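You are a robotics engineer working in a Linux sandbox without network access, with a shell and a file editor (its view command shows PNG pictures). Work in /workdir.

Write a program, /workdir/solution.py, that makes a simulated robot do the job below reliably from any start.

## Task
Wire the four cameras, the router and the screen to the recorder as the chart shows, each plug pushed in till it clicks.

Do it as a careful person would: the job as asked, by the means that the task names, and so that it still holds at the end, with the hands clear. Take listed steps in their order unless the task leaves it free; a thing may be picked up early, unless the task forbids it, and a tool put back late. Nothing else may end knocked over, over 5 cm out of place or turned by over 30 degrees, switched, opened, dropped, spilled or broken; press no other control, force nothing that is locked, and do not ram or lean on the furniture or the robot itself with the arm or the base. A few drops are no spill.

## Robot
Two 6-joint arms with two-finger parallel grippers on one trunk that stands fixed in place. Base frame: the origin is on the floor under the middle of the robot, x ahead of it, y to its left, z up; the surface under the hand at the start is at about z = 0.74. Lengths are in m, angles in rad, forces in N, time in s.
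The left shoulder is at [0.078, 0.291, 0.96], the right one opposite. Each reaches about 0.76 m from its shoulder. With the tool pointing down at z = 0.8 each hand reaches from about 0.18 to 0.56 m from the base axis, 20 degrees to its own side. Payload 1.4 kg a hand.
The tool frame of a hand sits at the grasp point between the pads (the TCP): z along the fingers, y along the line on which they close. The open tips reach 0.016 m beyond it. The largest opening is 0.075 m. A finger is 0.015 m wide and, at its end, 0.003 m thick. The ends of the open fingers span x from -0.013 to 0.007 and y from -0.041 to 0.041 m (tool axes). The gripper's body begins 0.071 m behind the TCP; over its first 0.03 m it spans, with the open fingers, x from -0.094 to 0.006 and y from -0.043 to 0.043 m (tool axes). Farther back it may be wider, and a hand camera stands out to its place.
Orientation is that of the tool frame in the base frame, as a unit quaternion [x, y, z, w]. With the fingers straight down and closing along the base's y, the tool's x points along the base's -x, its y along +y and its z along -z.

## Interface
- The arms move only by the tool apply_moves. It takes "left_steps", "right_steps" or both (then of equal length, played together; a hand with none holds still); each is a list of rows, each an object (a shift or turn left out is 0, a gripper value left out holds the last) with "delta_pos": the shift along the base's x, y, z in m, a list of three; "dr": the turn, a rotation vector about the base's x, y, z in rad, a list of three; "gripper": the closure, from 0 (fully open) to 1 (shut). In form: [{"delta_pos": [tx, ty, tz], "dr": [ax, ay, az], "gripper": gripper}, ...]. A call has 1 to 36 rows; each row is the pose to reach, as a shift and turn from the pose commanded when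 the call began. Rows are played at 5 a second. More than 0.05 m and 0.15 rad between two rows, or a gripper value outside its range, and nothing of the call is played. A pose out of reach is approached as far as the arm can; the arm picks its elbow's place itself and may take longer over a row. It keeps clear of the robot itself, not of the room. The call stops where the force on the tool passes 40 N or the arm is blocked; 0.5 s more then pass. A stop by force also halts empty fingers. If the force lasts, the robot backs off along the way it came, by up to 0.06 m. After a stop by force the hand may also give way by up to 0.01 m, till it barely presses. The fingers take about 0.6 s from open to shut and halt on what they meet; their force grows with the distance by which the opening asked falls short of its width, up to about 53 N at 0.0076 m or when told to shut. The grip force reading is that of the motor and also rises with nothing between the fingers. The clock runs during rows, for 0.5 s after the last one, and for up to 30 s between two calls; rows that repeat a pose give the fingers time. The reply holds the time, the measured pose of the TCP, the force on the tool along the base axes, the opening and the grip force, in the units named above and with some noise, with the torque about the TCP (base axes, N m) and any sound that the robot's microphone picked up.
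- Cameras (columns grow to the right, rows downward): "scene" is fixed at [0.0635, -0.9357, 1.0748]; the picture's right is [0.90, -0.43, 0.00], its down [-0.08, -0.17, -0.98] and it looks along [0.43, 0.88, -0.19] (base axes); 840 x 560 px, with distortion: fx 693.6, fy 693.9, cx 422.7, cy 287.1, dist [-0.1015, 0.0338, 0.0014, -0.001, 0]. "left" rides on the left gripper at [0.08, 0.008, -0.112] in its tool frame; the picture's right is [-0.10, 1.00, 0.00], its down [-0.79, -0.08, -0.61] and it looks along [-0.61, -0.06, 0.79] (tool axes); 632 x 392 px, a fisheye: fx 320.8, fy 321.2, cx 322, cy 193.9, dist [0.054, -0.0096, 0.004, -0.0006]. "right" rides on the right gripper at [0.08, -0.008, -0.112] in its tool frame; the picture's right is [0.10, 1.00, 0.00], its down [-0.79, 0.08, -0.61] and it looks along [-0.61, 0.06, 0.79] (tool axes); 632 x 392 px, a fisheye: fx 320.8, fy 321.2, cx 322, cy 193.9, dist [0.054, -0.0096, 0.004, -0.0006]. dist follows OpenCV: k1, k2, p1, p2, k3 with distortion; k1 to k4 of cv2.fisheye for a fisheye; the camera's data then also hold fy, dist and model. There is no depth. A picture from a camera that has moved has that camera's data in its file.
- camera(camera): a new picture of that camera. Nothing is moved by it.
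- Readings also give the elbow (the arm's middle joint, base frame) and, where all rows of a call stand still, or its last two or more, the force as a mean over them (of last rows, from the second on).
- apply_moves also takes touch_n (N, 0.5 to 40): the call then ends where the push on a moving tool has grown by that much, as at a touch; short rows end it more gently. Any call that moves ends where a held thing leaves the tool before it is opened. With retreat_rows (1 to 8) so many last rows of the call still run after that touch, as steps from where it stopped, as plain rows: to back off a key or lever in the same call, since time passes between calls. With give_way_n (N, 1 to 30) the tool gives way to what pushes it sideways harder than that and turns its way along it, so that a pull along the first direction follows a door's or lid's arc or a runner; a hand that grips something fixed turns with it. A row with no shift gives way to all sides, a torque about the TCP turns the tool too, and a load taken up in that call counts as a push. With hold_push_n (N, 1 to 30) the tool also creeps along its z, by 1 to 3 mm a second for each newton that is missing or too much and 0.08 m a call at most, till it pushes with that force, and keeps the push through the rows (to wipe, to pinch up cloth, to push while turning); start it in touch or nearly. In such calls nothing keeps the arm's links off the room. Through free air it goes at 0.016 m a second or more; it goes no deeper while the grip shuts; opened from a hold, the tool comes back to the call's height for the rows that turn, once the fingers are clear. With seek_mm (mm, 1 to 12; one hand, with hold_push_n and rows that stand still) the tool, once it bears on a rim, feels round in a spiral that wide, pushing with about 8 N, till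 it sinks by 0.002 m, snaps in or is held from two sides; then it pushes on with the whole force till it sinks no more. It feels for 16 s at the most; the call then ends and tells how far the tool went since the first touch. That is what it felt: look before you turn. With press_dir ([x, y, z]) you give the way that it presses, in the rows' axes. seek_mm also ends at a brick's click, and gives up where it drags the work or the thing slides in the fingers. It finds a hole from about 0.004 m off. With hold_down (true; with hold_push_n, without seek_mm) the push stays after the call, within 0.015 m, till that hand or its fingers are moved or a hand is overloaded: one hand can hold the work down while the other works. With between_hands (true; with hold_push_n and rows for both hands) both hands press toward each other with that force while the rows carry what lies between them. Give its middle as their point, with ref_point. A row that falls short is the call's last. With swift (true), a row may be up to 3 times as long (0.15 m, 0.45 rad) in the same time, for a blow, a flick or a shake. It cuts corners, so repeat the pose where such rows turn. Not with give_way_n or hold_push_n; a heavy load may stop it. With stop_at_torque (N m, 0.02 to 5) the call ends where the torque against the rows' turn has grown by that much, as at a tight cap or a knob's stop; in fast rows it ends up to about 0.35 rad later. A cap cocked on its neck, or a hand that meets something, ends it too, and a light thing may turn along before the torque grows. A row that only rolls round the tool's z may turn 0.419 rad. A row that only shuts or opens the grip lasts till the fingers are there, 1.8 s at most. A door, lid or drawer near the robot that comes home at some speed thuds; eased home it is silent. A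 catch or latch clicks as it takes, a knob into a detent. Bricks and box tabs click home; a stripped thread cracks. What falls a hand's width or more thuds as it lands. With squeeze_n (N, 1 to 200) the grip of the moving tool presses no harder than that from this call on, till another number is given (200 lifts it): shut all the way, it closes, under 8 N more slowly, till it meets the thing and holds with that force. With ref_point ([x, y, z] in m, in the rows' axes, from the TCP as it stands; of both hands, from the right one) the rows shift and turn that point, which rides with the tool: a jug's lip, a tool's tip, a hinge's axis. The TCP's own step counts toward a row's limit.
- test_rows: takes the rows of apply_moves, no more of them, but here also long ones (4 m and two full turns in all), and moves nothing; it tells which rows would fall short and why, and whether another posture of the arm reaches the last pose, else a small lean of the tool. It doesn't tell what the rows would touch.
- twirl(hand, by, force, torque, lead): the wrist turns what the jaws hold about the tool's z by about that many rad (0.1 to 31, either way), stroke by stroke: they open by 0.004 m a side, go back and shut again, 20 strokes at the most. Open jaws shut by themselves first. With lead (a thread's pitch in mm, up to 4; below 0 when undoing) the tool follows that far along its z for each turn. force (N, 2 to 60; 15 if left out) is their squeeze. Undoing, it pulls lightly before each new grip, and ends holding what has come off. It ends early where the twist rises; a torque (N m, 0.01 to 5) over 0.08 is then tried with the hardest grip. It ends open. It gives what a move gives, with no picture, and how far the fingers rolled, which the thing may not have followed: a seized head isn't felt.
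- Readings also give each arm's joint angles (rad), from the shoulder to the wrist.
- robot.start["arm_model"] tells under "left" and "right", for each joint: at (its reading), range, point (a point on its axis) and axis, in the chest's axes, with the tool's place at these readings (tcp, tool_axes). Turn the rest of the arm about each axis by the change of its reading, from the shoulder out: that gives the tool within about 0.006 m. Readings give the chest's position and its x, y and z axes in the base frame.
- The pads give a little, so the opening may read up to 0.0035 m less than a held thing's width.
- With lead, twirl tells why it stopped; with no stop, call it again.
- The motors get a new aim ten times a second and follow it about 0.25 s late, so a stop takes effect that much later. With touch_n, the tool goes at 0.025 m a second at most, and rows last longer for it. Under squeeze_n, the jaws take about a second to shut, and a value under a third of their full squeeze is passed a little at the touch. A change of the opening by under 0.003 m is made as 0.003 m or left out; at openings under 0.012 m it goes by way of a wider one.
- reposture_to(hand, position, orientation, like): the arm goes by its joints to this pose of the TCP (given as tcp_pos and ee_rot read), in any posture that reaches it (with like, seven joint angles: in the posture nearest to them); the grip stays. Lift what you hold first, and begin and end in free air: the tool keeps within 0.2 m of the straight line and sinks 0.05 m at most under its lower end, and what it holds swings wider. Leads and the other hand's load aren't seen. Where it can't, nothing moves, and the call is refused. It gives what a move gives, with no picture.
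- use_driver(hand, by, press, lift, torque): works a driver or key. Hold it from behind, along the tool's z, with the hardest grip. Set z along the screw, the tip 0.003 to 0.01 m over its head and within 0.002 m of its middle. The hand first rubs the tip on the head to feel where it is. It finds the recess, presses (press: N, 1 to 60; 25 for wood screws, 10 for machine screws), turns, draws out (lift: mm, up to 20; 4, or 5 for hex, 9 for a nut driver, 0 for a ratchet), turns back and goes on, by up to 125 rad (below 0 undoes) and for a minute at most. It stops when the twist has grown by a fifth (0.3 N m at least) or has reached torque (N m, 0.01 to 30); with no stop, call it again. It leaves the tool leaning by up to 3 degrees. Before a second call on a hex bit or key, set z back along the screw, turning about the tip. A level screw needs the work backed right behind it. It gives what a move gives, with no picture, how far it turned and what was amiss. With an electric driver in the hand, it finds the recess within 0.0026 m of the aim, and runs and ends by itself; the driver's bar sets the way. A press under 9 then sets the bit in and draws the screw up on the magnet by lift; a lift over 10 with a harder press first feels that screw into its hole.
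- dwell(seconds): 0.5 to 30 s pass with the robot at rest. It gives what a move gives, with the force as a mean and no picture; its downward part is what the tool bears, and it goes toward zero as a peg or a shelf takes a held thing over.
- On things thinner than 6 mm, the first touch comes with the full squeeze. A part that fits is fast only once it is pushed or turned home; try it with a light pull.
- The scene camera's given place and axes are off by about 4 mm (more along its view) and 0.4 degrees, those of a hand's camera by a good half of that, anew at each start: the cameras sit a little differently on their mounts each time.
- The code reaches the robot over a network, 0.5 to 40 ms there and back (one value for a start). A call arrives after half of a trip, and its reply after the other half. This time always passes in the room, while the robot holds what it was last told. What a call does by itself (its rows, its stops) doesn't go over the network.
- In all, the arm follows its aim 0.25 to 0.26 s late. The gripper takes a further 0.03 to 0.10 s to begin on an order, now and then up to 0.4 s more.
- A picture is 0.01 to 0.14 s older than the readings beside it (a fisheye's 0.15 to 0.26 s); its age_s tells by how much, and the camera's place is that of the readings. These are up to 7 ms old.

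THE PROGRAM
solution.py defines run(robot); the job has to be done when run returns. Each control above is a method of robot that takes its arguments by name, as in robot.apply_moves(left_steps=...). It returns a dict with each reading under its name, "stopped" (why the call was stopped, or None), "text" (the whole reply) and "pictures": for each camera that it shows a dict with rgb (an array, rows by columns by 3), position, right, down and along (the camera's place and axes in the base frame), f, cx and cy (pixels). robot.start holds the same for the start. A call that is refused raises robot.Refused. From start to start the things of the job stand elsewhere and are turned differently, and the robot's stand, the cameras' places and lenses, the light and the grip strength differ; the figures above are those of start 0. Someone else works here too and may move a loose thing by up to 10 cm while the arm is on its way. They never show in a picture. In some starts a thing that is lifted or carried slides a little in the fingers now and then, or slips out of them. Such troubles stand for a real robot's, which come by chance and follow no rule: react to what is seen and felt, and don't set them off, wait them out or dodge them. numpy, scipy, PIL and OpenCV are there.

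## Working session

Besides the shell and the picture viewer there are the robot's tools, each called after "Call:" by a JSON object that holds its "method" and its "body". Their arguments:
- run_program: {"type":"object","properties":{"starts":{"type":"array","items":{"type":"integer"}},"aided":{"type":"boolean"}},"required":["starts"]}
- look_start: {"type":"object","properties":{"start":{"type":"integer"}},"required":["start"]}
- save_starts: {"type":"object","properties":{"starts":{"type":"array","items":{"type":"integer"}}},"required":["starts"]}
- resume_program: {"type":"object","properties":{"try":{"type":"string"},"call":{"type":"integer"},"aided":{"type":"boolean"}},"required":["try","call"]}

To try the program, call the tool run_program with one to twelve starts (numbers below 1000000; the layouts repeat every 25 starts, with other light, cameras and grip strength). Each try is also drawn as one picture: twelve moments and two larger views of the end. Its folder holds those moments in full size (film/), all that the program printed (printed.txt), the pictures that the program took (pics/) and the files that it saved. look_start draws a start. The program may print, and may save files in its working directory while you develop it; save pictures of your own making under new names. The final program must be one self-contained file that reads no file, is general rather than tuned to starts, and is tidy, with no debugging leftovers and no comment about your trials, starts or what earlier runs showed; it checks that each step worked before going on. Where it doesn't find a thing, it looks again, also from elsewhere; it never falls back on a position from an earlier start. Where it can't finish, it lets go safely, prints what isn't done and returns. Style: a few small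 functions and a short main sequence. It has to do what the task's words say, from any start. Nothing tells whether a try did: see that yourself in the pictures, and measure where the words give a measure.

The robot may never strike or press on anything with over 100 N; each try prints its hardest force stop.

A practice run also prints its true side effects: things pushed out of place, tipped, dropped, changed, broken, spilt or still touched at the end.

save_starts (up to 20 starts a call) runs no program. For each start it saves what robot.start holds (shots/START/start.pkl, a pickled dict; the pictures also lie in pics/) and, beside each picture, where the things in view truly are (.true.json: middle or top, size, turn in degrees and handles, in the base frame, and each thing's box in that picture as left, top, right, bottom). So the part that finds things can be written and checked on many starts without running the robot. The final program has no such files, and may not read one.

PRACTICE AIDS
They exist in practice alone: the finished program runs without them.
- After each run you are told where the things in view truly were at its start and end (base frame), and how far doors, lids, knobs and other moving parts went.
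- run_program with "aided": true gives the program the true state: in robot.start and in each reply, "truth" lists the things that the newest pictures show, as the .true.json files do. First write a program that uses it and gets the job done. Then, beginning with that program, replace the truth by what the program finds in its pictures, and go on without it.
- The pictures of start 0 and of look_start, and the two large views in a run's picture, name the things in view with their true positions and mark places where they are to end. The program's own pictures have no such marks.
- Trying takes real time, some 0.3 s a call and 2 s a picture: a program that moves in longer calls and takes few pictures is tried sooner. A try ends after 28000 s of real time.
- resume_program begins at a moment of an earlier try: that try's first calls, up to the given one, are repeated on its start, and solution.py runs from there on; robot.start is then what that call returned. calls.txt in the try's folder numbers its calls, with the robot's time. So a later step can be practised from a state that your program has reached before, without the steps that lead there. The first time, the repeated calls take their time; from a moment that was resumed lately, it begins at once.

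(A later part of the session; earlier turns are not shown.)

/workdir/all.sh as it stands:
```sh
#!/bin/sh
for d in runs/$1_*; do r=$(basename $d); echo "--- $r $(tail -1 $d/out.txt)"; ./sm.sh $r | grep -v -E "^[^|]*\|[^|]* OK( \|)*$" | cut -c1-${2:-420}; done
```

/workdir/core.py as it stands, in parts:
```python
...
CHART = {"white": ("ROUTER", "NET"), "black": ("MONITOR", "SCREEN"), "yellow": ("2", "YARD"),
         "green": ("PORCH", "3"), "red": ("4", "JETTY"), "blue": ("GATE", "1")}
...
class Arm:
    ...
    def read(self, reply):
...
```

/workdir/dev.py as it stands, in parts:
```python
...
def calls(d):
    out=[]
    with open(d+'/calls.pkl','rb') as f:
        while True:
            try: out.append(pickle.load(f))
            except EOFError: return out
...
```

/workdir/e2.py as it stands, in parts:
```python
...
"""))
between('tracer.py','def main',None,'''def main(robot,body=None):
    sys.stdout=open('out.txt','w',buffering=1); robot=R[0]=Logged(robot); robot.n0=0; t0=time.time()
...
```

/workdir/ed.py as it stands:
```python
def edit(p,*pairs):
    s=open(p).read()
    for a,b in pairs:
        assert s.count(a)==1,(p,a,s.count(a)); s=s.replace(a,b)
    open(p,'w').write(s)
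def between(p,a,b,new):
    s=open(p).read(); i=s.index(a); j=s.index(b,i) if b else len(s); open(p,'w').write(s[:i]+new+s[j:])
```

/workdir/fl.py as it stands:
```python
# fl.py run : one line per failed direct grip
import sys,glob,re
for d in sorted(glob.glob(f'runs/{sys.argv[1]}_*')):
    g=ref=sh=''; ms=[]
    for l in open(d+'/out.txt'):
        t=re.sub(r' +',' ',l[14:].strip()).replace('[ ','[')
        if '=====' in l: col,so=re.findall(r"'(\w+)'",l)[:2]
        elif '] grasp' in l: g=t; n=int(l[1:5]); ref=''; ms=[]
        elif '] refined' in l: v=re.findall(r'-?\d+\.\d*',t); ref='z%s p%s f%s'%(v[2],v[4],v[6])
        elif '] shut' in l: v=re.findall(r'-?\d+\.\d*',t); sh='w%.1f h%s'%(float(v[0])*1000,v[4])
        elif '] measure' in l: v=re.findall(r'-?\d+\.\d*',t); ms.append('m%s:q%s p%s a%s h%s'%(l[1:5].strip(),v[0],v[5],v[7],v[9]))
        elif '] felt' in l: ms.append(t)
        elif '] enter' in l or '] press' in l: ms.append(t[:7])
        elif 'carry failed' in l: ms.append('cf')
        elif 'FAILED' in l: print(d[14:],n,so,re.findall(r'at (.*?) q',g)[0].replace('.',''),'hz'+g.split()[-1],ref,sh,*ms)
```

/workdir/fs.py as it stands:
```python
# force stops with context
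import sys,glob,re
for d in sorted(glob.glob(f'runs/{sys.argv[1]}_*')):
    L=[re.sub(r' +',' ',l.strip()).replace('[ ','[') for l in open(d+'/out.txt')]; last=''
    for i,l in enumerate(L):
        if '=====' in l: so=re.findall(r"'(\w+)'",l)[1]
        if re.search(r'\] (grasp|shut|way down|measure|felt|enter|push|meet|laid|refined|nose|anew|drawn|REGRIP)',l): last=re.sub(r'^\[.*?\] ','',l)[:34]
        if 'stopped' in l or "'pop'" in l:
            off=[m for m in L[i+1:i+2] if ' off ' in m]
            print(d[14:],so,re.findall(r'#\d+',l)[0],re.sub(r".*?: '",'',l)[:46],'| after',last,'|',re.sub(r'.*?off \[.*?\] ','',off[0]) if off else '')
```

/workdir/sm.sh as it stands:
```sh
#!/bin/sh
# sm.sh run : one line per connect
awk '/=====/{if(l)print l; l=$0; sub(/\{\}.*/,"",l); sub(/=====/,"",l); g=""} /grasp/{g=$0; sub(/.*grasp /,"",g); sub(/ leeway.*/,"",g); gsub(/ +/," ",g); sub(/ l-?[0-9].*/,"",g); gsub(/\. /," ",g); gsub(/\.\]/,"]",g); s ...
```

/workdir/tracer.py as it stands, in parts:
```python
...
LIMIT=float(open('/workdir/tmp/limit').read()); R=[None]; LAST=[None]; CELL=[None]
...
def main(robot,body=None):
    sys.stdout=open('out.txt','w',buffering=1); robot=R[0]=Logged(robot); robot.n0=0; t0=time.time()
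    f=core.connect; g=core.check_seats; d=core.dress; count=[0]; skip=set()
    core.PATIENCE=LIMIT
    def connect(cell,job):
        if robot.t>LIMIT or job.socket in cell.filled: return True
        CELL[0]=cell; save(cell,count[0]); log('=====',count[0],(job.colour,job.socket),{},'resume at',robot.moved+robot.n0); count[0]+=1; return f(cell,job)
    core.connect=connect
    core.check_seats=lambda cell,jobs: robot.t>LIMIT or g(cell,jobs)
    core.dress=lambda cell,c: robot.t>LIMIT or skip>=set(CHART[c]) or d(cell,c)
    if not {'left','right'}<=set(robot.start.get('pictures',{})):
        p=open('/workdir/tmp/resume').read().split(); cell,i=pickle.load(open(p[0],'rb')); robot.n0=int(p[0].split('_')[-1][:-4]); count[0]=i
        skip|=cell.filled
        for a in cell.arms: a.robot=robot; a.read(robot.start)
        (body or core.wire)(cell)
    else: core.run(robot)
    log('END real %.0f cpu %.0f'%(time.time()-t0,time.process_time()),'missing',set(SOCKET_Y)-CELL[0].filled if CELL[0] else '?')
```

```bash
cd /workdir && python3 - <<'E'
from ed import *
edit('tracer.py',(' d=core.dress;',''),('''    core.dress=lambda cell,c: robot.t>LIMIT or skip>=set(CHART[c]) or d(cell,c)\n''',''))
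E
cat > smoke.py <<'E'
# undefined / unused names, attributes, long lines; then the first calls against a recorded run
import ast,builtins,sys,os,re,tempfile
src=open('/workdir/core.py').read(); t=ast.parse(src); import core
N=list(ast.walk(t))
bound={n.id for n in N if isinstance(n,ast.Name) and isinstance(n.ctx,ast.Store)}|{n.arg for n in N if isinstance(n,ast.arg)}
import symtable
def walk(s):
    for y in s.get_symbols():
        if y.is_global() and y.is_referenced() and not hasattr(core,y.get_name()) and not hasattr(builtins,y.get_name()): print('UNDEFINED',s.get_name(),y.get_name())
    for c in s.get_children(): walk(c)
walk(symtable.symtable(src,'core','exec'))
for name in {n.name for n in N if isinstance(n,(ast.FunctionDef,ast.ClassDef))}|bound|{a.asname or a.name for n in N if isinstance(n,(ast.Import,ast.ImportFrom)) for a in n.names}:
    if len(re.findall(r'\b'+name+r'\b',src))<2 and not name.startswith('_'): print('unused',name)
for i,l in enumerate(src.split('\n')):
    if len(l)>120 and '-l' in sys.argv: print('long',i+1,len(l))
import tracer; from dev import *
import glob
d=sorted(glob.glob('/workdir/runs/028_*'))[0]; C=calls(d); pics=sorted(glob.glob(d+'/pics/*.png'))
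class Done(Exception): pass
class Fake:
    Refused=KeyError; start=C[0][2]; i=0
    def apply_moves(s,**k): s.i+=1; return C[s.i][2]
    def camera(s,**k): raise Done
os.chdir(tempfile.mkdtemp())
try: tracer.main(Fake())
except Done: print('smoke ok',file=sys.stderr)
E
python3 smoke.py
```

```text
smoke ok
```

Call:
{"method": "run_program", "body": {"starts": [102,110,111,113,115,116,118,120,122,124,101,108]}}

```text
start 102: the program ran to its end; ended at 1205 s after 818 calls; force stops 0; side effects: none; picture: runs/030_start102/film.png
truly, at the start (base frame, m): blue lead middle [0.224, 0.17, 0.743]; blue plug middle [0.188, 0.023, 0.746], turned 174.0 degrees; blue plug middle [0.228, 0.019, 0.746], turned 174.0 degrees; yellow lead middle [0.261, -0.312, 0.744]; yellow plug middle [0.29, -0.163, 0.746], turned -19.0 degrees; yellow plug middle [0.322, -0.177, 0.746], turned -13.0 degrees; green lead middle [0.227, -0.254, 0.743]; green plug middle [0.203, -0.104, 0.746], turned 2.0 degrees; green plug middle [0.243, -0.106, 0.746], turned -4.0 degrees; red lead middle [0.291, 0.183, 0.743]; red plug middle [0.28, 0.033, 0.746], turned -177.0 degrees; red plug middle [0.32, 0.035, 0.746], turned -177.0 degrees; white lead middle [0.364, 0.238, 0.743]; white plug middle [0.361, 0.087, 0.746], turned -174.0 degrees; white plug middle [0.401, 0.091, 0.746], turned -174.0 degrees; black lead middle [0.344, -0.177, 0.743]
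truly, at the end (base frame, m): blue lead middle [0.299, 0.139, 0.76]; blue plug middle [0.436, 0.029, 0.785], turned -89.0 degrees; blue plug middle [0.436, 0.25, 0.785], turned -89.0 degrees; yellow lead middle [0.347, 0.11, 0.768]; yellow plug middle [0.436, 0.324, 0.785], turned -88.0 degrees; yellow plug middle [0.436, -0.018, 0.785], turned -89.0 degrees; green lead middle [0.326, -0.244, 0.761]; green plug middle [0.436, -0.063, 0.785], turned -89.0 degrees; green plug middle [0.436, -0.425, 0.785], turned -91.0 degrees; red lead middle [0.341, -0.163, 0.769]; red plug middle [0.436, -0.35, 0.785], turned -91.0 degrees; red plug middle [0.436, -0.109, 0.785], turned -91.0 degrees; white lead middle [0.291, 0.119, 0.758]; white plug middle [0.436, 0.075, 0.785], turned -91.0 degrees; white plug middle [0.436, 0.162, 0.785], turned -89.0 degrees; black lead middle [0.34, -0.27, 0.759]

start 110: the program ran to its end; ended at 983 s after 662 calls; force stops 0; side effects: none; picture: runs/030_start110/film.png
truly, at the start (base frame, m): blue lead middle [0.288, 0.261, 0.743]; blue plug middle [0.266, 0.111, 0.746], turned 179.0 degrees; blue plug middle [0.306, 0.111, 0.746], turned 179.0 degrees; yellow lead middle [0.354, -0.243, 0.743]; yellow plug middle [0.334, -0.094, 0.746], turned 0.0 degrees; yellow plug middle [0.374, -0.094, 0.746], turned 0.0 degrees; green lead middle [0.288, -0.229, 0.743]; green plug middle [0.26, -0.081, 0.746], turned 3.0 degrees; green plug middle [0.3, -0.079, 0.746], turned 3.0 degrees; red lead middle [0.36, 0.263, 0.744]; red plug middle [0.341, 0.113, 0.746], turned -180.0 degrees; red plug middle [0.381, 0.114, 0.746], turned -179.0 degrees; white lead middle [0.378, 0.14, 0.743]; white plug middle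 [0.36, -0.01, 0.746], turned -179.0 degrees; white plug middle [0.4, -0.009, 0.746], turned -179.0 degrees; black lead middle [0.444, -0.242, 0.743]
truly, at the end (base frame, m): blue lead middle [0.348, 0.138, 0.762]; blue plug middle [0.486, 0.029, 0.785], turned -89.0 degrees; blue plug middle [0.486, 0.249, 0.785], turned -89.0 degrees; yellow lead middle [0.381, 0.172, 0.77]; yellow plug middle [0.486, 0.324, 0.785], turned -88.0 degrees; yellow plug middle [0.486, -0.017, 0.785], turned -90.0 degrees; green lead middle [0.378, -0.245, 0.761]; green plug middle [0.486, -0.064, 0.785], turned -89.0 degrees; green plug middle [0.486, -0.425, 0.785], turned -91.0 degrees; red lead middle [0.435, -0.148, 0.782]; red plug middle [0.486, -0.35, 0.785], turned -91.0 degrees; red plug middle [0.484, -0.109, 0.785], turned -91.0 degrees; white lead middle [0.437, 0.024, 0.78]; white plug middle [0.486, 0.075, 0.785], turned -89.0 degrees; white plug middle [0.486, 0.161, 0.785], turned -88.0 degrees; black lead middle [0.341, -0.202, 0.756]

start 111: the program ran to its end; ended at 1388 s after 888 calls; force stops 1, the hardest at 43 N; side effects: none; picture: runs/030_start111/film.png
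truly, at the start (base frame, m): blue lead middle [0.313, 0.198, 0.743]; blue plug middle [0.268, 0.054, 0.746], turned 170.0 degrees; blue plug middle [0.307, 0.047, 0.746], turned 170.0 degrees; yellow lead middle [0.36, -0.293, 0.744]; yellow plug middle [0.334, -0.144, 0.746], turned 0.0 degrees; yellow plug middle [0.374, -0.144, 0.746], turned 1.0 degrees; green lead middle [0.288, -0.206, 0.743]; green plug middle [0.228, -0.076, 0.746], turned 32.0 degrees; green plug middle [0.262, -0.055, 0.746], turned 32.0 degrees; red lead middle [0.323, 0.089, 0.744]; red plug middle [0.315, -0.06, 0.746], turned -175.0 degrees; red plug middle [0.355, -0.057, 0.746], turned -175.0 degrees; white lead middle [0.422, 0.118, 0.743]; white plug middle [0.392, -0.029, 0.746], turned 176.0 degrees; white plug middle [0.432, -0.032, 0.746], turned 176.0 degrees; black lead middle [0.417, -0.317, 0.744]
truly, at the end (base frame, m): blue lead middle [0.349, 0.089, 0.76]; blue plug middle [0.486, -0.021, 0.785], turned -91.0 degrees; blue plug middle [0.486, 0.2, 0.785], turned -89.0 degrees; yellow lead middle [0.396, 0.084, 0.774]; yellow plug middle [0.485, 0.275, 0.785], turned -90.0 degrees; yellow plug middle [0.486, -0.068, 0.785], turned -88.0 degrees; green lead middle [0.389, -0.295, 0.764]; green plug middle [0.486, -0.113, 0.785], turned -90.0 degrees; green plug middle [0.486, -0.474, 0.785], turned -92.0 degrees; red lead middle [0.417, -0.207, 0.769]; red plug middle [0.486, -0.4, 0.785], turned -92.0 degrees; red plug middle [0.486, -0.159, 0.785], turned -90.0 degrees; white lead middle [0.37, 0.137, 0.761]; white plug middle [0.486, 0.025, 0.785], turned -91.0 degrees; white plug middle [0.486, 0.112, 0.785], turned -90.0 degrees; black lead middle [0.403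, -0.154, 0.771]

start 113: the program ran to its end; ended at 992 s after 666 calls; force stops 0; side effects: none; picture: runs/030_start113/film.png
truly, at the start (base frame, m): blue lead middle [0.36, 0.2, 0.743]; blue plug middle [0.295, 0.063, 0.746], turned 157.0 degrees; blue plug middle [0.329, 0.054, 0.747], turned 159.0 degrees; yellow lead middle [0.398, -0.251, 0.746]; yellow plug middle [0.385, -0.104, 0.746], turned -5.0 degrees; yellow plug middle [0.418, -0.101, 0.746], turned -4.0 degrees; green lead middle [0.392, -0.267, 0.745]; green plug middle [0.303, -0.148, 0.746], turned 26.0 degrees; green plug middle [0.336, -0.125, 0.747], turned 29.0 degrees; red lead middle [0.375, 0.14, 0.745]; red plug middle [0.378, -0.008, 0.746], turned -176.0 degrees; red plug middle [0.416, -0.007, 0.746], turned -172.0 degrees; white lead middle [0.501, 0.217, 0.743]; white plug middle [0.466, 0.075, 0.746], turned 165.0 degrees; white plug middle [0.505, 0.064, 0.746], turned 165.0 degrees; black lead middle [0.437, -0.243, 0.746]
truly, at the end (base frame, m): blue lead middle [0.46, 0.077, 0.773]; blue plug middle [0.536, 0.029, 0.785], turned 90.0 degrees; blue plug middle [0.536, 0.249, 0.785], turned -88.0 degrees; yellow lead middle [0.483, 0.106, 0.774]; yellow plug middle [0.536, 0.324, 0.785], turned -88.0 degrees; yellow plug middle [0.536, -0.018, 0.785], turned -88.0 degrees; green lead middle [0.468, -0.211, 0.759]; green plug middle [0.536, -0.063, 0.785], turned 89.0 degrees; green plug middle [0.536, -0.424, 0.785], turned -92.0 degrees; red lead middle [0.461, -0.155, 0.77]; red plug middle [0.536, -0.35, 0.785], turned -91.0 degrees; red plug middle [0.536, -0.109, 0.785], turned -92.0 degrees; white lead middle [0.391, 0.108,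 0.757]; white plug middle [0.536, 0.075, 0.785], turned -91.0 degrees; white plug middle [0.536, 0.162, 0.785], turned -90.0 degrees; black lead middle [0.467, -0.118, 0.759]

start 115: the program ran to its end; ended at 1894 s after 1249 calls; force stops 0; side effects: none; picture: runs/030_start115/film.png
truly, at the start (base frame, m): blue lead middle [0.345, 0.082, 0.743]; blue plug middle [0.278, -0.048, 0.746], turned 152.0 degrees; blue plug middle [0.313, -0.067, 0.746], turned 152.0 degrees; yellow lead middle [0.404, -0.294, 0.744]; yellow plug middle [0.384, -0.145, 0.746], turned 0.0 degrees; yellow plug middle [0.424, -0.144, 0.746], turned 0.0 degrees; green lead middle [0.359, -0.37, 0.744]; green plug middle [0.29, -0.232, 0.746], turned 22.0 degrees; green plug middle [0.324, -0.228, 0.746], turned 19.0 degrees; red lead middle [0.427, 0.201, 0.743]; red plug middle [0.387, 0.056, 0.746], turned 171.0 degrees; red plug middle [0.425, 0.05, 0.747], turned 173.0 degrees; white lead middle [0.459, 0.095, 0.744]; white plug middle [0.441, -0.053, 0.746], turned 178.0 degrees; white plug middle [0.481, -0.055, 0.746], turned 178.0 degrees; black lead middle [0.495, -0.323, 0.743]
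truly, at the end (base frame, m): blue lead middle [0.399, 0.083, 0.763]; blue plug middle [0.536, -0.021, 0.785], turned -90.0 degrees; blue plug middle [0.537, 0.2, 0.785], turned -90.0 degrees; yellow lead middle [0.423, 0.091, 0.763]; yellow plug middle [0.536, 0.274, 0.785], turned -88.0 degrees; yellow plug middle [0.536, -0.068, 0.785], turned -89.0 degrees; green lead middle [0.318, -0.411, 0.74]; green plug middle [0.196, -0.383, 0.581], turned 49.0 degrees; green plug middle [0.536, -0.474, 0.785], turned 88.0 degrees; red lead middle [0.464, -0.208, 0.773]; red plug middle [0.536, -0.4, 0.785], turned -90.0 degrees; red plug middle [0.536, -0.159, 0.785], turned -91.0 degrees; white lead middle [0.397, 0.062, 0.758]; white plug middle [0.536, 0.025, 0.785], turned -90.0 degrees; white plug middle [0.536, 0.111, 0.785], turned -88.0 degrees; black lead middle [0.394, -0.245, 0.756]

start 116: the program ran to its end; ended at 1153 s after 757 calls; force stops 0; side effects: none; picture: runs/030_start116/film.png
truly, at the start (base frame, m): blue lead middle [0.406, 0.018, 0.746]; blue plug middle [0.302, -0.09, 0.746], turned 148.0 degrees; blue plug middle [0.336, -0.111, 0.746], turned 148.0 degrees; yellow lead middle [0.498, -0.424, 0.744]; yellow plug middle [0.482, -0.274, 0.746], turned -2.0 degrees; yellow plug middle [0.522, -0.275, 0.746], turned -2.0 degrees; green lead middle [0.363, -0.335, 0.743]; green plug middle [0.366, -0.184, 0.746], turned -8.0 degrees; green plug middle [0.405, -0.19, 0.746], turned -8.0 degrees; red lead middle [0.338, 0.137, 0.743]; red plug middle [0.373, -0.01, 0.746], turned -159.0 degrees; red plug middle [0.41, 0.004, 0.746], turned -159.0 degrees; white lead middle [0.467, 0.037, 0.743]; white plug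 middle [0.403, -0.094, 0.746], turned 152.0 degrees; white plug middle [0.438, -0.113, 0.746], turned 152.0 degrees; black lead middle [0.487, -0.341, 0.743]
truly, at the end (base frame, m): blue lead middle [0.396, 0.047, 0.764]; blue plug middle [0.536, -0.071, 0.785], turned -90.0 degrees; blue plug middle [0.536, 0.149, 0.785], turned -89.0 degrees; yellow lead middle [0.464, 0.009, 0.774]; yellow plug middle [0.536, 0.224, 0.785], turned -88.0 degrees; yellow plug middle [0.536, -0.118, 0.785], turned -89.0 degrees; green lead middle [0.426, -0.343, 0.762]; green plug middle [0.536, -0.163, 0.785], turned -90.0 degrees; green plug middle [0.536, -0.525, 0.785], turned -91.0 degrees; red lead middle [0.416, -0.329, 0.765]; red plug middle [0.536, -0.45, 0.784], turned 89.0 degrees; red plug middle [0.536, -0.209, 0.785], turned 90.0 degrees; white lead middle [0.413, 0.047, 0.757]; white plug middle [0.536, -0.025, 0.785], turned -91.0 degrees; white plug middle [0.536, 0.062, 0.785], turned -90.0 degrees; black lead middle [0.46, -0.217, 0.768]

start 118: the program ran to its end; ended at 1822 s after 1107 calls; force stops 2, the hardest at 49 N; side effects: none; picture: runs/030_start118/film.png
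truly, at the start (base frame, m): blue lead middle [0.25, 0.15, 0.742]; blue plug middle [0.292, 0.005, 0.746], turned -156.0 degrees; blue plug middle [0.329, 0.022, 0.746], turned -156.0 degrees; yellow lead middle [0.404, -0.243, 0.743]; yellow plug middle [0.384, -0.094, 0.746], turned 0.0 degrees; yellow plug middle [0.424, -0.094, 0.746], turned 0.0 degrees; green lead middle [0.284, -0.266, 0.743]; green plug middle [0.3, -0.116, 0.746], turned -14.0 degrees; green plug middle [0.338, -0.125, 0.746], turned -14.0 degrees; red lead middle [0.446, 0.221, 0.743]; red plug middle [0.371, 0.093, 0.746], turned 163.0 degrees; red plug middle [0.416, 0.07, 0.747], turned 162.0 degrees; white lead middle [0.455, 0.139, 0.744]; white plug middle [0.431, -0.011, 0.746], turned -179.0 degrees; white plug middle [0.471, -0.01, 0.746], turned 177.0 degrees; black lead middle [0.497, -0.272, 0.743]
truly, at the end (base frame, m): blue lead middle [0.399, 0.138, 0.761]; blue plug middle [0.536, 0.029, 0.785], turned -91.0 degrees; blue plug middle [0.536, 0.249, 0.785], turned -89.0 degrees; yellow lead middle [0.429, 0.136, 0.763]; yellow plug middle [0.536, 0.324, 0.785], turned -88.0 degrees; yellow plug middle [0.536, -0.018, 0.785], turned -89.0 degrees; green lead middle [0.426, -0.232, 0.768]; green plug middle [0.534, -0.064, 0.785], turned -89.0 degrees; green plug middle [0.536, -0.426, 0.785], turned -90.0 degrees; red lead middle [0.469, -0.156, 0.771]; red plug middle [0.536, -0.35, 0.785], turned -91.0 degrees; red plug middle [0.536, -0.108, 0.785], turned -92.0 degrees; white lead middle [0.43, 0.044, 0.763]; white plug middle [0.536, 0.074, 0.785], turned -89.0 degrees; white plug middle [0.536, 0.162, 0.785], turned -89.0 degrees; black lead middle [0.358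, -0.171, 0.761]

start 120: the program ran to its end; ended at 1129 s after 757 calls; force stops 1, the hardest at 40 N; side effects: none; picture: runs/030_start120/film.png
truly, at the start (base frame, m): blue lead middle [0.215, 0.019, 0.743]; blue plug middle [0.211, -0.132, 0.746], turned -174.0 degrees; blue plug middle [0.251, -0.127, 0.746], turned -174.0 degrees; yellow lead middle [0.381, -0.397, 0.745]; yellow plug middle [0.345, -0.255, 0.746], turned 7.0 degrees; yellow plug middle [0.374, -0.244, 0.746], turned 1.0 degrees; green lead middle [0.293, -0.343, 0.743]; green plug middle [0.254, -0.195, 0.746], turned 8.0 degrees; green plug middle [0.295, -0.195, 0.746], turned 7.0 degrees; red lead middle [0.377, 0.032, 0.744]; red plug middle [0.333, -0.113, 0.746], turned 169.0 degrees; red plug middle [0.369, -0.118, 0.746], turned 178.0 degrees; white lead middle [0.424, 0.013, 0.744]; white plug middle [0.428, -0.138, 0.746], turned -176.0 degrees; white plug middle [0.464, -0.131, 0.746], turned -170.0 degrees; black lead middle [0.42, -0.453, 0.743]
truly, at the end (base frame, m): blue lead middle [0.348, -0.011, 0.761]; blue plug middle [0.486, -0.121, 0.785], turned -89.0 degrees; blue plug middle [0.486, 0.099, 0.785], turned -89.0 degrees; yellow lead middle [0.399, 0.004, 0.764]; yellow plug middle [0.486, -0.166, 0.785], turned -92.0 degrees; yellow plug middle [0.486, 0.174, 0.785], turned -89.0 degrees; green lead middle [0.374, -0.385, 0.787]; green plug middle [0.486, -0.213, 0.785], turned -89.0 degrees; green plug middle [0.486, -0.575, 0.785], turned -92.0 degrees; red lead middle [0.395, -0.314, 0.764]; red plug middle [0.486, -0.5, 0.785], turned -90.0 degrees; red plug middle [0.486, -0.259, 0.785], turned -90.0 degrees; white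 lead middle [0.374, -0.102, 0.759]; white plug middle [0.486, -0.075, 0.785], turned -89.0 degrees; white plug middle [0.486, 0.011, 0.785], turned -89.0 degrees; black lead middle [0.364, -0.361, 0.774]

start 122: the program ran to its end; ended at 897 s after 608 calls; force stops 0; side effects: none; picture: runs/030_start122/film.png
truly, at the start (base frame, m): blue lead middle [0.297, 0.241, 0.744]; blue plug middle [0.284, 0.09, 0.746], turned -177.0 degrees; blue plug middle [0.324, 0.093, 0.746], turned -177.0 degrees; yellow lead middle [0.442, -0.311, 0.744]; yellow plug middle [0.384, -0.179, 0.746], turned 13.0 degrees; yellow plug middle [0.415, -0.157, 0.746], turned 16.0 degrees; green lead middle [0.383, -0.204, 0.743]; green plug middle [0.303, -0.08, 0.746], turned 23.0 degrees; green plug middle [0.336, -0.058, 0.746], turned 26.0 degrees; red lead middle [0.353, 0.247, 0.743]; red plug middle [0.386, 0.101, 0.746], turned -161.0 degrees; red plug middle [0.424, 0.114, 0.746], turned -159.0 degrees; white lead middle [0.462, 0.166, 0.743]; white plug middle [0.461, 0.013, 0.746], turned -164.0 degrees; white plug middle [0.5, 0.024, 0.746], turned -164.0 degrees; black lead middle [0.497, -0.215, 0.743]
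truly, at the end (base frame, m): blue lead middle [0.4, 0.136, 0.759]; blue plug middle [0.536, 0.028, 0.785], turned -89.0 degrees; blue plug middle [0.536, 0.249, 0.785], turned -88.0 degrees; yellow lead middle [0.432, 0.144, 0.765]; yellow plug middle [0.537, 0.325, 0.785], turned -90.0 degrees; yellow plug middle [0.536, -0.018, 0.785], turned -89.0 degrees; green lead middle [0.428, -0.242, 0.761]; green plug middle [0.536, -0.064, 0.785], turned -89.0 degrees; green plug middle [0.536, -0.425, 0.785], turned -92.0 degrees; red lead middle [0.465, -0.151, 0.775]; red plug middle [0.536, -0.35, 0.785], turned -92.0 degrees; red plug middle [0.536, -0.109, 0.785], turned -91.0 degrees; white lead middle [0.429, 0.102, 0.762]; white plug middle [0.536, 0.074, 0.785], turned -88.0 degrees; white plug middle [0.537, 0.162, 0.785], turned -90.0 degrees; black lead middle [0.404, -0.234, 0.756]

start 124: the program ran to its end; ended at 1817 s after 979 calls; force stops 0; side effects: none; picture: runs/030_start124/film.png
truly, at the start (base frame, m): blue lead middle [0.248, 0.137, 0.743]; blue plug middle [0.176, 0.005, 0.746], turned 159.0 degrees; blue plug middle [0.213, -0.009, 0.746], turned 159.0 degrees; yellow lead middle [0.304, -0.293, 0.743]; yellow plug middle [0.284, -0.144, 0.746], turned 0.0 degrees; yellow plug middle [0.324, -0.144, 0.746], turned 0.0 degrees; green lead middle [0.221, -0.36, 0.743]; green plug middle [0.213, -0.209, 0.746], turned -5.0 degrees; green plug middle [0.253, -0.212, 0.746], turned -5.0 degrees; red lead middle [0.334, 0.198, 0.744]; red plug middle [0.286, 0.056, 0.746], turned 171.0 degrees; red plug middle [0.323, 0.046, 0.746], turned 171.0 degrees; white lead middle [0.363, 0.189, 0.745]; white plug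 middle [0.383, 0.047, 0.746], turned -161.0 degrees; white plug middle [0.414, 0.043, 0.746], turned -166.0 degrees; black lead middle [0.373, -0.311, 0.743]
truly, at the end (base frame, m): blue lead middle [0.239, 0.153, 0.747]; blue plug middle [0.164, -0.052, 0.746], turned 172.0 degrees; blue plug middle [0.436, 0.2, 0.785], turned -89.0 degrees; yellow lead middle [0.327, 0.084, 0.763]; yellow plug middle [0.436, 0.274, 0.785], turned -88.0 degrees; yellow plug middle [0.436, -0.067, 0.785], turned -89.0 degrees; green lead middle [0.326, -0.294, 0.763]; green plug middle [0.436, -0.113, 0.785], turned -89.0 degrees; green plug middle [0.436, -0.475, 0.785], turned -91.0 degrees; red lead middle [0.368, -0.204, 0.778]; red plug middle [0.436, -0.16, 0.785], turned -88.0 degrees; red plug middle [0.436, -0.399, 0.785], turned -92.0 degrees; white lead middle [0.363, -0.021, 0.772]; white plug middle [0.436, 0.025, 0.785], turned -89.0 degrees; white plug middle [0.436, 0.111, 0.785], turned -88.0 degrees; black lead middle [0.298, -0.264, 0.756]

start 101: the program ran to its end; ended at 943 s after 646 calls; force stops 1, the hardest at 48 N; side effects: none; picture: runs/030_start101/film.png
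truly, at the start (base frame, m): blue lead middle [0.255, 0.177, 0.743]; blue plug middle [0.262, 0.026, 0.746], turned -170.0 degrees; blue plug middle [0.301, 0.033, 0.746], turned -170.0 degrees; yellow lead middle [0.291, -0.381, 0.743]; yellow plug middle [0.328, -0.235, 0.746], turned -20.0 degrees; yellow plug middle [0.345, -0.244, 0.746], turned -13.0 degrees; green lead middle [0.378, -0.262, 0.748]; green plug middle [0.292, -0.142, 0.746], turned 28.0 degrees; green plug middle [0.327, -0.122, 0.746], turned 30.0 degrees; red lead middle [0.34, 0.11, 0.743]; red plug middle [0.325, -0.04, 0.746], turned -178.0 degrees; red plug middle [0.365, -0.039, 0.746], turned -178.0 degrees; white lead middle [0.446, 0.135, 0.743]; white plug middle [0.429, -0.01, 0.746], turned 172.0 degrees; white plug middle [0.468, -0.016, 0.746], turned 172.0 degrees; black lead middle [0.399, -0.277, 0.743]
truly, at the end (base frame, m): blue lead middle [0.351, 0.086, 0.762]; blue plug middle [0.486, -0.021, 0.785], turned -90.0 degrees; blue plug middle [0.487, 0.2, 0.785], turned -90.0 degrees; yellow lead middle [0.378, 0.11, 0.763]; yellow plug middle [0.487, 0.275, 0.785], turned -90.0 degrees; yellow plug middle [0.486, -0.067, 0.785], turned -92.0 degrees; green lead middle [0.372, -0.293, 0.765]; green plug middle [0.486, -0.113, 0.785], turned -90.0 degrees; green plug middle [0.486, -0.475, 0.785], turned -92.0 degrees; red lead middle [0.351, -0.277, 0.763]; red plug middle [0.486, -0.4, 0.785], turned -90.0 degrees; red plug middle [0.486, -0.159, 0.785], turned -90.0 degrees; white lead middle [0.349, 0.075, 0.759]; white plug middle [0.486, 0.025, 0.785], turned -91.0 degrees; white plug middle [0.486, 0.112, 0.785], turned -90.0 degrees; black lead middle [0.351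, -0.268, 0.758]

start 108: the program ran to its end; ended at 1276 s after 839 calls; force stops 0; side effects: none; picture: runs/030_start108/film.png
truly, at the start (base frame, m): blue lead middle [0.295, 0.03, 0.743]; blue plug middle [0.26, -0.117, 0.746], turned 174.0 degrees; blue plug middle [0.3, -0.121, 0.746], turned 174.0 degrees; yellow lead middle [0.359, -0.434, 0.743]; yellow plug middle [0.34, -0.285, 0.746], turned 0.0 degrees; yellow plug middle [0.38, -0.285, 0.746], turned 0.0 degrees; green lead middle [0.22, -0.376, 0.743]; green plug middle [0.255, -0.229, 0.746], turned -21.0 degrees; green plug middle [0.293, -0.244, 0.746], turned -21.0 degrees; red lead middle [0.395, 0.134, 0.743]; red plug middle [0.338, -0.006, 0.746], turned 165.0 degrees; red plug middle [0.376, -0.016, 0.746], turned 165.0 degrees; white lead middle [0.462, 0.035, 0.744]; white plug middle [0.419, -0.102, 0.746], turned 158.0 degrees; white plug middle [0.456, -0.117, 0.746], turned 158.0 degrees; black lead middle [0.409, -0.358, 0.743]
truly, at the end (base frame, m): blue lead middle [0.349, 0.04, 0.761]; blue plug middle [0.486, -0.071, 0.785], turned -90.0 degrees; blue plug middle [0.486, 0.149, 0.785], turned -90.0 degrees; yellow lead middle [0.384, 0.024, 0.761]; yellow plug middle [0.486, 0.224, 0.785], turned -88.0 degrees; yellow plug middle [0.486, -0.118, 0.785], turned -89.0 degrees; green lead middle [0.379, -0.345, 0.758]; green plug middle [0.486, -0.164, 0.785], turned -89.0 degrees; green plug middle [0.486, -0.525, 0.785], turned -91.0 degrees; red lead middle [0.412, -0.392, 0.764]; red plug middle [0.486, -0.21, 0.785], turned -88.0 degrees; red plug middle [0.486, -0.45, 0.785], turned 90.0 degrees; white lead middle [0.421, 0.087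, 0.764]; white plug middle [0.486, -0.025, 0.785], turned -90.0 degrees; white plug middle [0.486, 0.062, 0.785], turned -89.0 degrees; black lead middle [0.387, -0.22, 0.761]
```

```bash
cd /workdir && cp -r src src_030 && ls && wc -l src/* && ./all.sh 030 && python3 fs.py 030 && python3 fl.py 030
```

```text
__pycache__
all.sh
ba.py
base.py
build.sh
cam.py
core.py
dbg.py
dev.py
e.py
e1.py
e2.py
e3.py
ed.py
exp.py
exp1.py
exp2.py
exp3.py
exp4.py
exp5.py
exp6.py
fl.py
fs.py
hooks.py
hv.py
kin.py
kin2.py
kinfit.py
lay.py
lg.sh
marks.py
mont.py
o.sh
old
pics
plot.py
rd.py
runs
sc.py
seg.sh
shots
sm.sh
smoke.py
solution.py
src
src_014
src_016
src_018
src_027
src_030
start0
stub.py
t1.py
t10.py
t11.py
t12.py
t13.py
t14.py
t15.py
t16.py
t17.py
t18.py
t19.py
t19b.py
t2.py
t20.py
t21.py
t22.py
t23.py
t24.py
t25.py
t26.py
t27.py
t28.py
t3.py
t30.py
t31.py
t32.py
t33.py
t34.py
t35.py
t36.py
t37.py
t38.py
t39.py
t4.py
t5.py
t6.py
t7.py
t8.py
t9.py
tmp
tracer.py
tv.py
vw.py
  125 src/10_geometry.py
  161 src/20_view.py
  154 src/30_model.py
  243 src/40_plugs.py
  122 src/45_held.py
  285 src/50_arm.py
  419 src/60_pick.py
   81 src/65_regrip.py
  151 src/70_insert.py
   91 src/80_main.py
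 1832 total
--- 030_start101 [ 646  943.1] END real 2140 cpu 87 missing set()
[ 207  314.0]  4 ('yellow', '2')  |r[-157 -153] 70 q0.67 D 0 t0.68 !lead_alone |r[-164 -148] 75 q0.86 IND -38 t0.25 L |r[-98 -30] 68 q0.81 D 4 t0.68 OK
[ 293  440.9]  5 ('yellow', 'YARD')  |r[-217 70] 89 q0.86 IND 0 t0.25 L |l[-201 46] -36 q0.94 D 0 t0.76 OK
--- 030_start102 [ 818 1205.3] END real 2869 cpu 102 missing set()
[ 169  261.7]  3 ('black', 'SCREEN')  |r[-104 -56] 70 q0.94 D 0 t0.68 R F L |r[-81 -20] 63 q0.92 D 0 t0.68 OK
[ 537  790.0]  8 ('red', '4')  |l[-144 87] -96 q0.69 D -4 t0.68 !plug_back |l[-150 62] -94 q0.75 IND -38 t0.25 L |l[-77 46] -50 q0.96 D -4 t0.68 OK
--- 030_start108 [ 839 1275.7] END real 2581 cpu 115 missing set()
[ 177  271.4]  4 ('yellow', '2')  |r[-120 -146] 89 q0.78 IND -38 t0.25 L |r[-150 -23] 82 q0.89 D 0 t0.68 OK
[ 237  360.8]  5 ('yellow', 'YARD')  |r[-169 74] 80 q0.86 IND 0 t0.25 L |l[-76 56] 14 q0.90 D 0 t0.76 OK
[ 383  568.4]  8 ('red', '4')  |l[-124 125] -101 q0.83 IND -38 t0.25 L |r[-137 126] -74 q0.75 D -4 t0.45 OK
[ 449  677.0]  9 ('red', 'JETTY')  |l[-216 48] -135 q0.00 IND -50 t0.25 !lead_alone |r[-212 60] 135 q0.00 IND -91 t0.25 !lead_alone |r[-212 60] 135 q0.00 IND -91 t0.25 !lead_alone |r[-161 -28] -76 q0.00 IND -48 t0.25 !lead_alone |r[-213 90] 166 q0.00 IND -38 t-0.25 rev L |r[-134 -183] -55 q0.92 D 0 t0.76 OK
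--- 030_start110 [ 662  983.0] END real 2430 cpu 93 missing set()
[ 219  330.5]  5 ('yellow', 'YARD')  |r[-191 56] 90 q0.87 IND 0 t0.25 L |l[-108 104] 22 q0.92 D 0 t0.76 OK
[ 362  538.0]  8 ('red', '4')  |l[-123 155] -77 q0.59 D 4 t0.68 !was_seen |l[-123 155] -77 q0.58 IND -50 t0.25 !lead_alone |l[-123 154] -79 q0.57 D 4 t0.68 OK
[ 440  653.7]  9 ('red', 'JETTY')  |l[-217 64] -107 q0.90 IND 0 t0.25 L |r[-161 -10] -3 q0.84 D 0 t0.25 R OK
--- 030_start111 [ 888 1387.6] END real 3577 cpu 122 missing set()
[ 380  562.2]  8 ('red', '4')  |l[-142 31] -91 q0.78 IND -50 t0.25 !plug_back |r[-92 51] -14 q0.95 D 0 t0.68 OK
[ 448  681.2]  9 ('red', 'JETTY')  |l[-235 13] -98 q0.95 IND 0 t0.25 !lead_alone |l[-235 17] -99 q0.93 IND -38 t0.25 !lead_alone |l[-236 17] -98 q0.96 IND 4 t0.25 L |r[-118 35] -19 q0.86 D 0 t0.76 !lead_alone |r[-106 15] -45 q0.77 IND -60 t0.25 !plug_back |r[-113 14] -23 q0.58 D 0 t0.76 !is_caught |r[-104 14] -81 q0.78 D -9 t0.25 !was_seen
[ 567  894.6]  10 ('blue', 'GATE')  |l[-192 134] -100 q0.75 IND -38 t0.25 L |l[-122 278] -39 q0.91 D -4 t0.76 !the_fingers |l[-104 262] -35 q0.89 IND -50 t0.25 L |l[-61 271] -32 q0.76 D 0 t0.76 !was_seen |l[-53 288] -25 q0.72 D 0 t0.76 !was_seen |l[-49 299] -25 q0.84 D 0 t0.76 !was_seen |l[-59 241] -45 q0.85 IND -158 t0.25 L
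[ 729 1148.1]  12 ('red', 'JETTY')  |l[-123 46] -35 q0.57 IND -38 t0.25 L |r[-143 -18] -33 q0.66 D 0 t0.76 R OK
--- 030_start113 [ 666  992.3] END real 2721 cpu 79 missing set()
--- 030_start115 [1249 1893.6] END real 3522 cpu 171 missing {'3'}
[ 333  495.1]  7 ('green', '3')  |r[-354 -167] 104 q0.00 IND -50 t0.25 !the_plug |l[-344 -245] -90 q0.00 IND -61 t0.58 !is_barred |r[-341 -321] 144 q0.00 IND -38 t0.30 rev L |r[-301 -269] -60 q0.00 IND -38 t-0.30 L |r[-356 -183] 126 q0.00 IND -93 t0.30 rev !lead_alone |l[-353 11] 98 q0.00 IND -74 t-0.25 rev !the_plug |l[-350 23] 97 q0.00 IND -38 t-0.25 rev !lead_alone
[ 655  999.3]  8 ('red', '4')  |l[-136 145] -99 q0.65 IND 0 t0.25 !lead_alone |l[-134 145] -101 q0.74 IND -49 t0.25 L |r[-207 93] -41 q0.86 D 0 t0.68 OK
[ 944 1430.1]  12 ('green', '3')  |r[-373 -261] -159 q0.00 IND -105 t-0.00 rev L !the_plug |l[-361 -77] 104 q0.00 IND -38 t-0.25 rev !the_plug |r[-220 -192] 135 q0.00 IND -71 t0.00 L |r[-200 -342] 166 q0.00 IND -38 t-0.25 rev !the_plug |r[-347 -252] 166 q0.00 IND -62 t0.30 rev L
--- 030_start116 [ 757 1153.4] END real 2437 cpu 100 missing set()
[ 294  441.3]  5 ('yellow', 'YARD')  |r[-54 -20] 30 q0.85 IND -62 t0.25 L |l[-157 67] 22 q0.92 D 0 t0.76 OK
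[ 450  673.1]  8 ('red', '4')  |r[-165 141] -58 q0.75 D 0 t0.68 !lead_alone |l[-179 132] -66 q0.80 IND -166 t0.25 L |r[-188 114] -60 q0.96 D 0 t0.58 R OK
[ 609  925.5]  10 ('blue', 'GATE')  |l[-236 46] -80 q0.75 D 0 t0.76 !lead_alone |l[-227 47] -75 q0.95 IND -38 t0.25 L |l[-191 127] -68 q0.96 D 0 t0.76 OK
--- 030_start118 [1107 1821.8] END real 4218 cpu 220 missing {'SCREEN'}
[ 223  344.7]  5 ('yellow', 'YARD')  |r[-194 65] 85 q0.90 IND 0 t0.25 L |l[-170 -7] -73 q0.73 D 0 t0.76 F L |l[-145 44] -124 q0.76 D 0 t0.76 R OK
[ 555  839.1]  9 ('red', 'JETTY')  |l[-27 -86] -50 q0.91 IND -116 t0.25 !the_plug |l[-27 -86] -49 q0.87 IND -116 t0.25 !the_plug |l[-27 -86] -48 q0.87 IND -115 t0.25 !the_plug |l[-27 -86] -50 q0.86 IND -117 t0.25 !the_plug |l[-27 -85] -49 q0.75 IND -105 t0.25 !the_plug |l[-29 -85] -49 q0.76 IND -74 t0.45 !lead_alone |r[-26 -88] -50 q0.75 IND -122 t0.25 !is_caught
[ 623 1022.8]  10 ('blue', 'GATE')  |l[-169 159] -36 q0.70 D 0 t0.76 r- F !plug_back |l[-171 171] -44 q0.86 IND -62 t0.25 L |l[-80 254] -30 q0.96 D 0 t0.76 OK
[ 804 1291.7]  12 ('red', 'JETTY')  |r[ -29 -110] -55 q0.80 IND -38 t0.25 L |r[ -28 -113] -51 q0.57 IND -38 t0.76 L |r[-133 -158] -70 q0.74 D 0 t0.76 R OK
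[ 957 1547.3]  15 ('black', 'SCREEN')  | !the_socket |r[-291 -225] 135 q0.00 IND -38 t-0.25 rev L |r[-169 -288] -152 q0.81 IND 0 t-0.25 rev L |r[-121 -77] -159 q0.61 IND -4 t-0.25 rev L |l[-133 -88] -148 q0.65 IND 4 t0.25 L
--- 030_start120 [ 757 1128.9] END real 2494 cpu 109 missing set()
[ 190  286.3]  4 ('yellow', '2')  |r[-131 -53] 63 q0.72 D 0 t0.68 !lead_alone |r[-149 -37] 65 q0.83 IND -38 t0.25 L |r[-129 17] 62 q0.72 D 0 t0.68 !lead_alone |r[-146 30] 60 q0.70 IND -50 t0.25 L |r[-92 28] 39 q0.92 D -4 t0.68 OK
[ 476  711.3]  8 ('red', '4')  |r[-151 71] -79 q0.89 D -4 t0.45 !lead_alone |l[-166 68] -87 q0.71 IND -50 t0.25 L |r[-159 66] -2 q0.77 D 0 t0.25 R OK
--- 030_start122 [ 608  896.7] END real 2114 cpu 84 missing set()
[ 245  370.2]  5 ('yellow', 'YARD')  |r[-230 -49] 91 q0.87 IND -38 t0.25 L |l[-201 77] 6 q0.90 D 0 t0.76 OK
--- 030_start124 [ 979 1816.6] END real 3375 cpu 467 missing {'1'}
[ 249  369.2]  5 ('yellow', 'YARD')  |r[-195 60] 90 q0.93 IND 0 t0.25 L |l[-89 77] 27 q0.94 D 0 t0.76 OK
[ 355  526.3]  7 ('green', '3')  |r[-256 -123] 86 q0.77 IND 0 t-0.25 rev L |r[-94 -37] 75 q0.88 D 0 t0.68 OK
[ 426  638.4]  8 ('red', '4')  |l[-131 143] -80 q0.63 IND -62 t0.25 L |l[-153 29] -87 q0.83 D 4 t0.68 OK
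[ 571  860.1]  10 ('blue', 'GATE')  |l[-78 33] -37 q0.64 IND -49 t0.25 L |l[-92 151] -13 q0.75 D 0 t0.76 OK
[ 640  959.9]  11 ('blue', '1')  !the_plug !the_plug !the_plug !the_plug !the_plug !the_plug |r[-278 327] 166 q0.00 IND -109 t0.25 !lead_alone
[ 769 1194.1]  12 ('blue', '1')  !the_plug |r[-287 39] -99 q0.79 IND -146 t-0.58 rev !the_plug !the_plug !the_plug !the_plug |r[-286 40] -98 q0.84 IND -169 t-0.58 rev !the_plug !the_plug
[ 839 1398.6]  13 ('blue', '1')  !the_plug |r[-286 39] -100 q0.78 IND -146 t-0.45 rev !the_plug !the_plug !the_plug |r[-285 39] -96 q0.74 IND -146 t-0.58 rev !the_plug !the_plug !the_plug
[ 915 1621.2]  14 ('blue', '1')  !the_plug !the_plug !the_plug |r[-286 39] -99 q0.74 IND -146 t-0.58 rev !the_plug |r[-286 38] -98 q0.77 IND -146 t-0.58 rev !the_plug !the_plug !the_plug
[ 967 1784.4]  15 ('blue', '1')  !the_plug !the_plug
101 2 #222 stopped in row 1 (right hand): the force on th | after refined [-156.5 -153.1 6.3] ypr[68 | 
111 JETTY #554 stopped in row 4 (right hand): the force on th | after meet [-117.3 -8.6 133.9] ypr[90.6  | [4.0, 8.3, -9.2] tcp [-84.2 28.7 106.5]
118 JETTY #620 stopped in row 6 (right hand): the force on th | after way down [-201.4 -225.6 20.1] -17  | [-1.2, 3.4, -3.5] tcp [-106.8 -124.1 97. ]
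118 GATE #624 stopped in row 6 (right hand): the force on th | after way down [-201.4 -225.6 20.1] -17  | [-0.8, -0.2, 0.4] tcp [-94.9 -161.2 122.7]
118 JETTY #814 pop'} | after way down [-115.8 -276.9 20.1] -34  | 
120 2 #245 stopped in row 1 (right hand): the force on th | after refined [-128.6 16.8 6.1] ypr[60.4 | 
102 173 SCREEN [-104 -56] 70 hz0.0 z5.6 p-1.7 f0.87 w19.1 h2.6 m185:q0.77 p-0.3 a4.3 h2.8 felt -3.7 enter F m203:q0.71 p0.2 a7.9 h1.8 m220:q0.45 p-20.9 a0.6 h-6.9 m232:q0.69 p1.1 a1.3 h5.7
118 253 YARD [-170 -7] -73 hz2.0 z8.5 p15. f0.63 w15.1 h0.3 m264:q0.45 p1. a3.2 h-0.4 felt -0.2 m283:q0.54 p1.1 a3.3 h-0.3 felt -0.1 m299:q0.50 p1. a3.3 h-0.4 felt -0.1
118 631 GATE [-169 159] -36 hz5.9 z6.9 p0.1 f0.60 w15.1 h1.1 m644:q0.48 p8.2 a-1.4 h3.3
```

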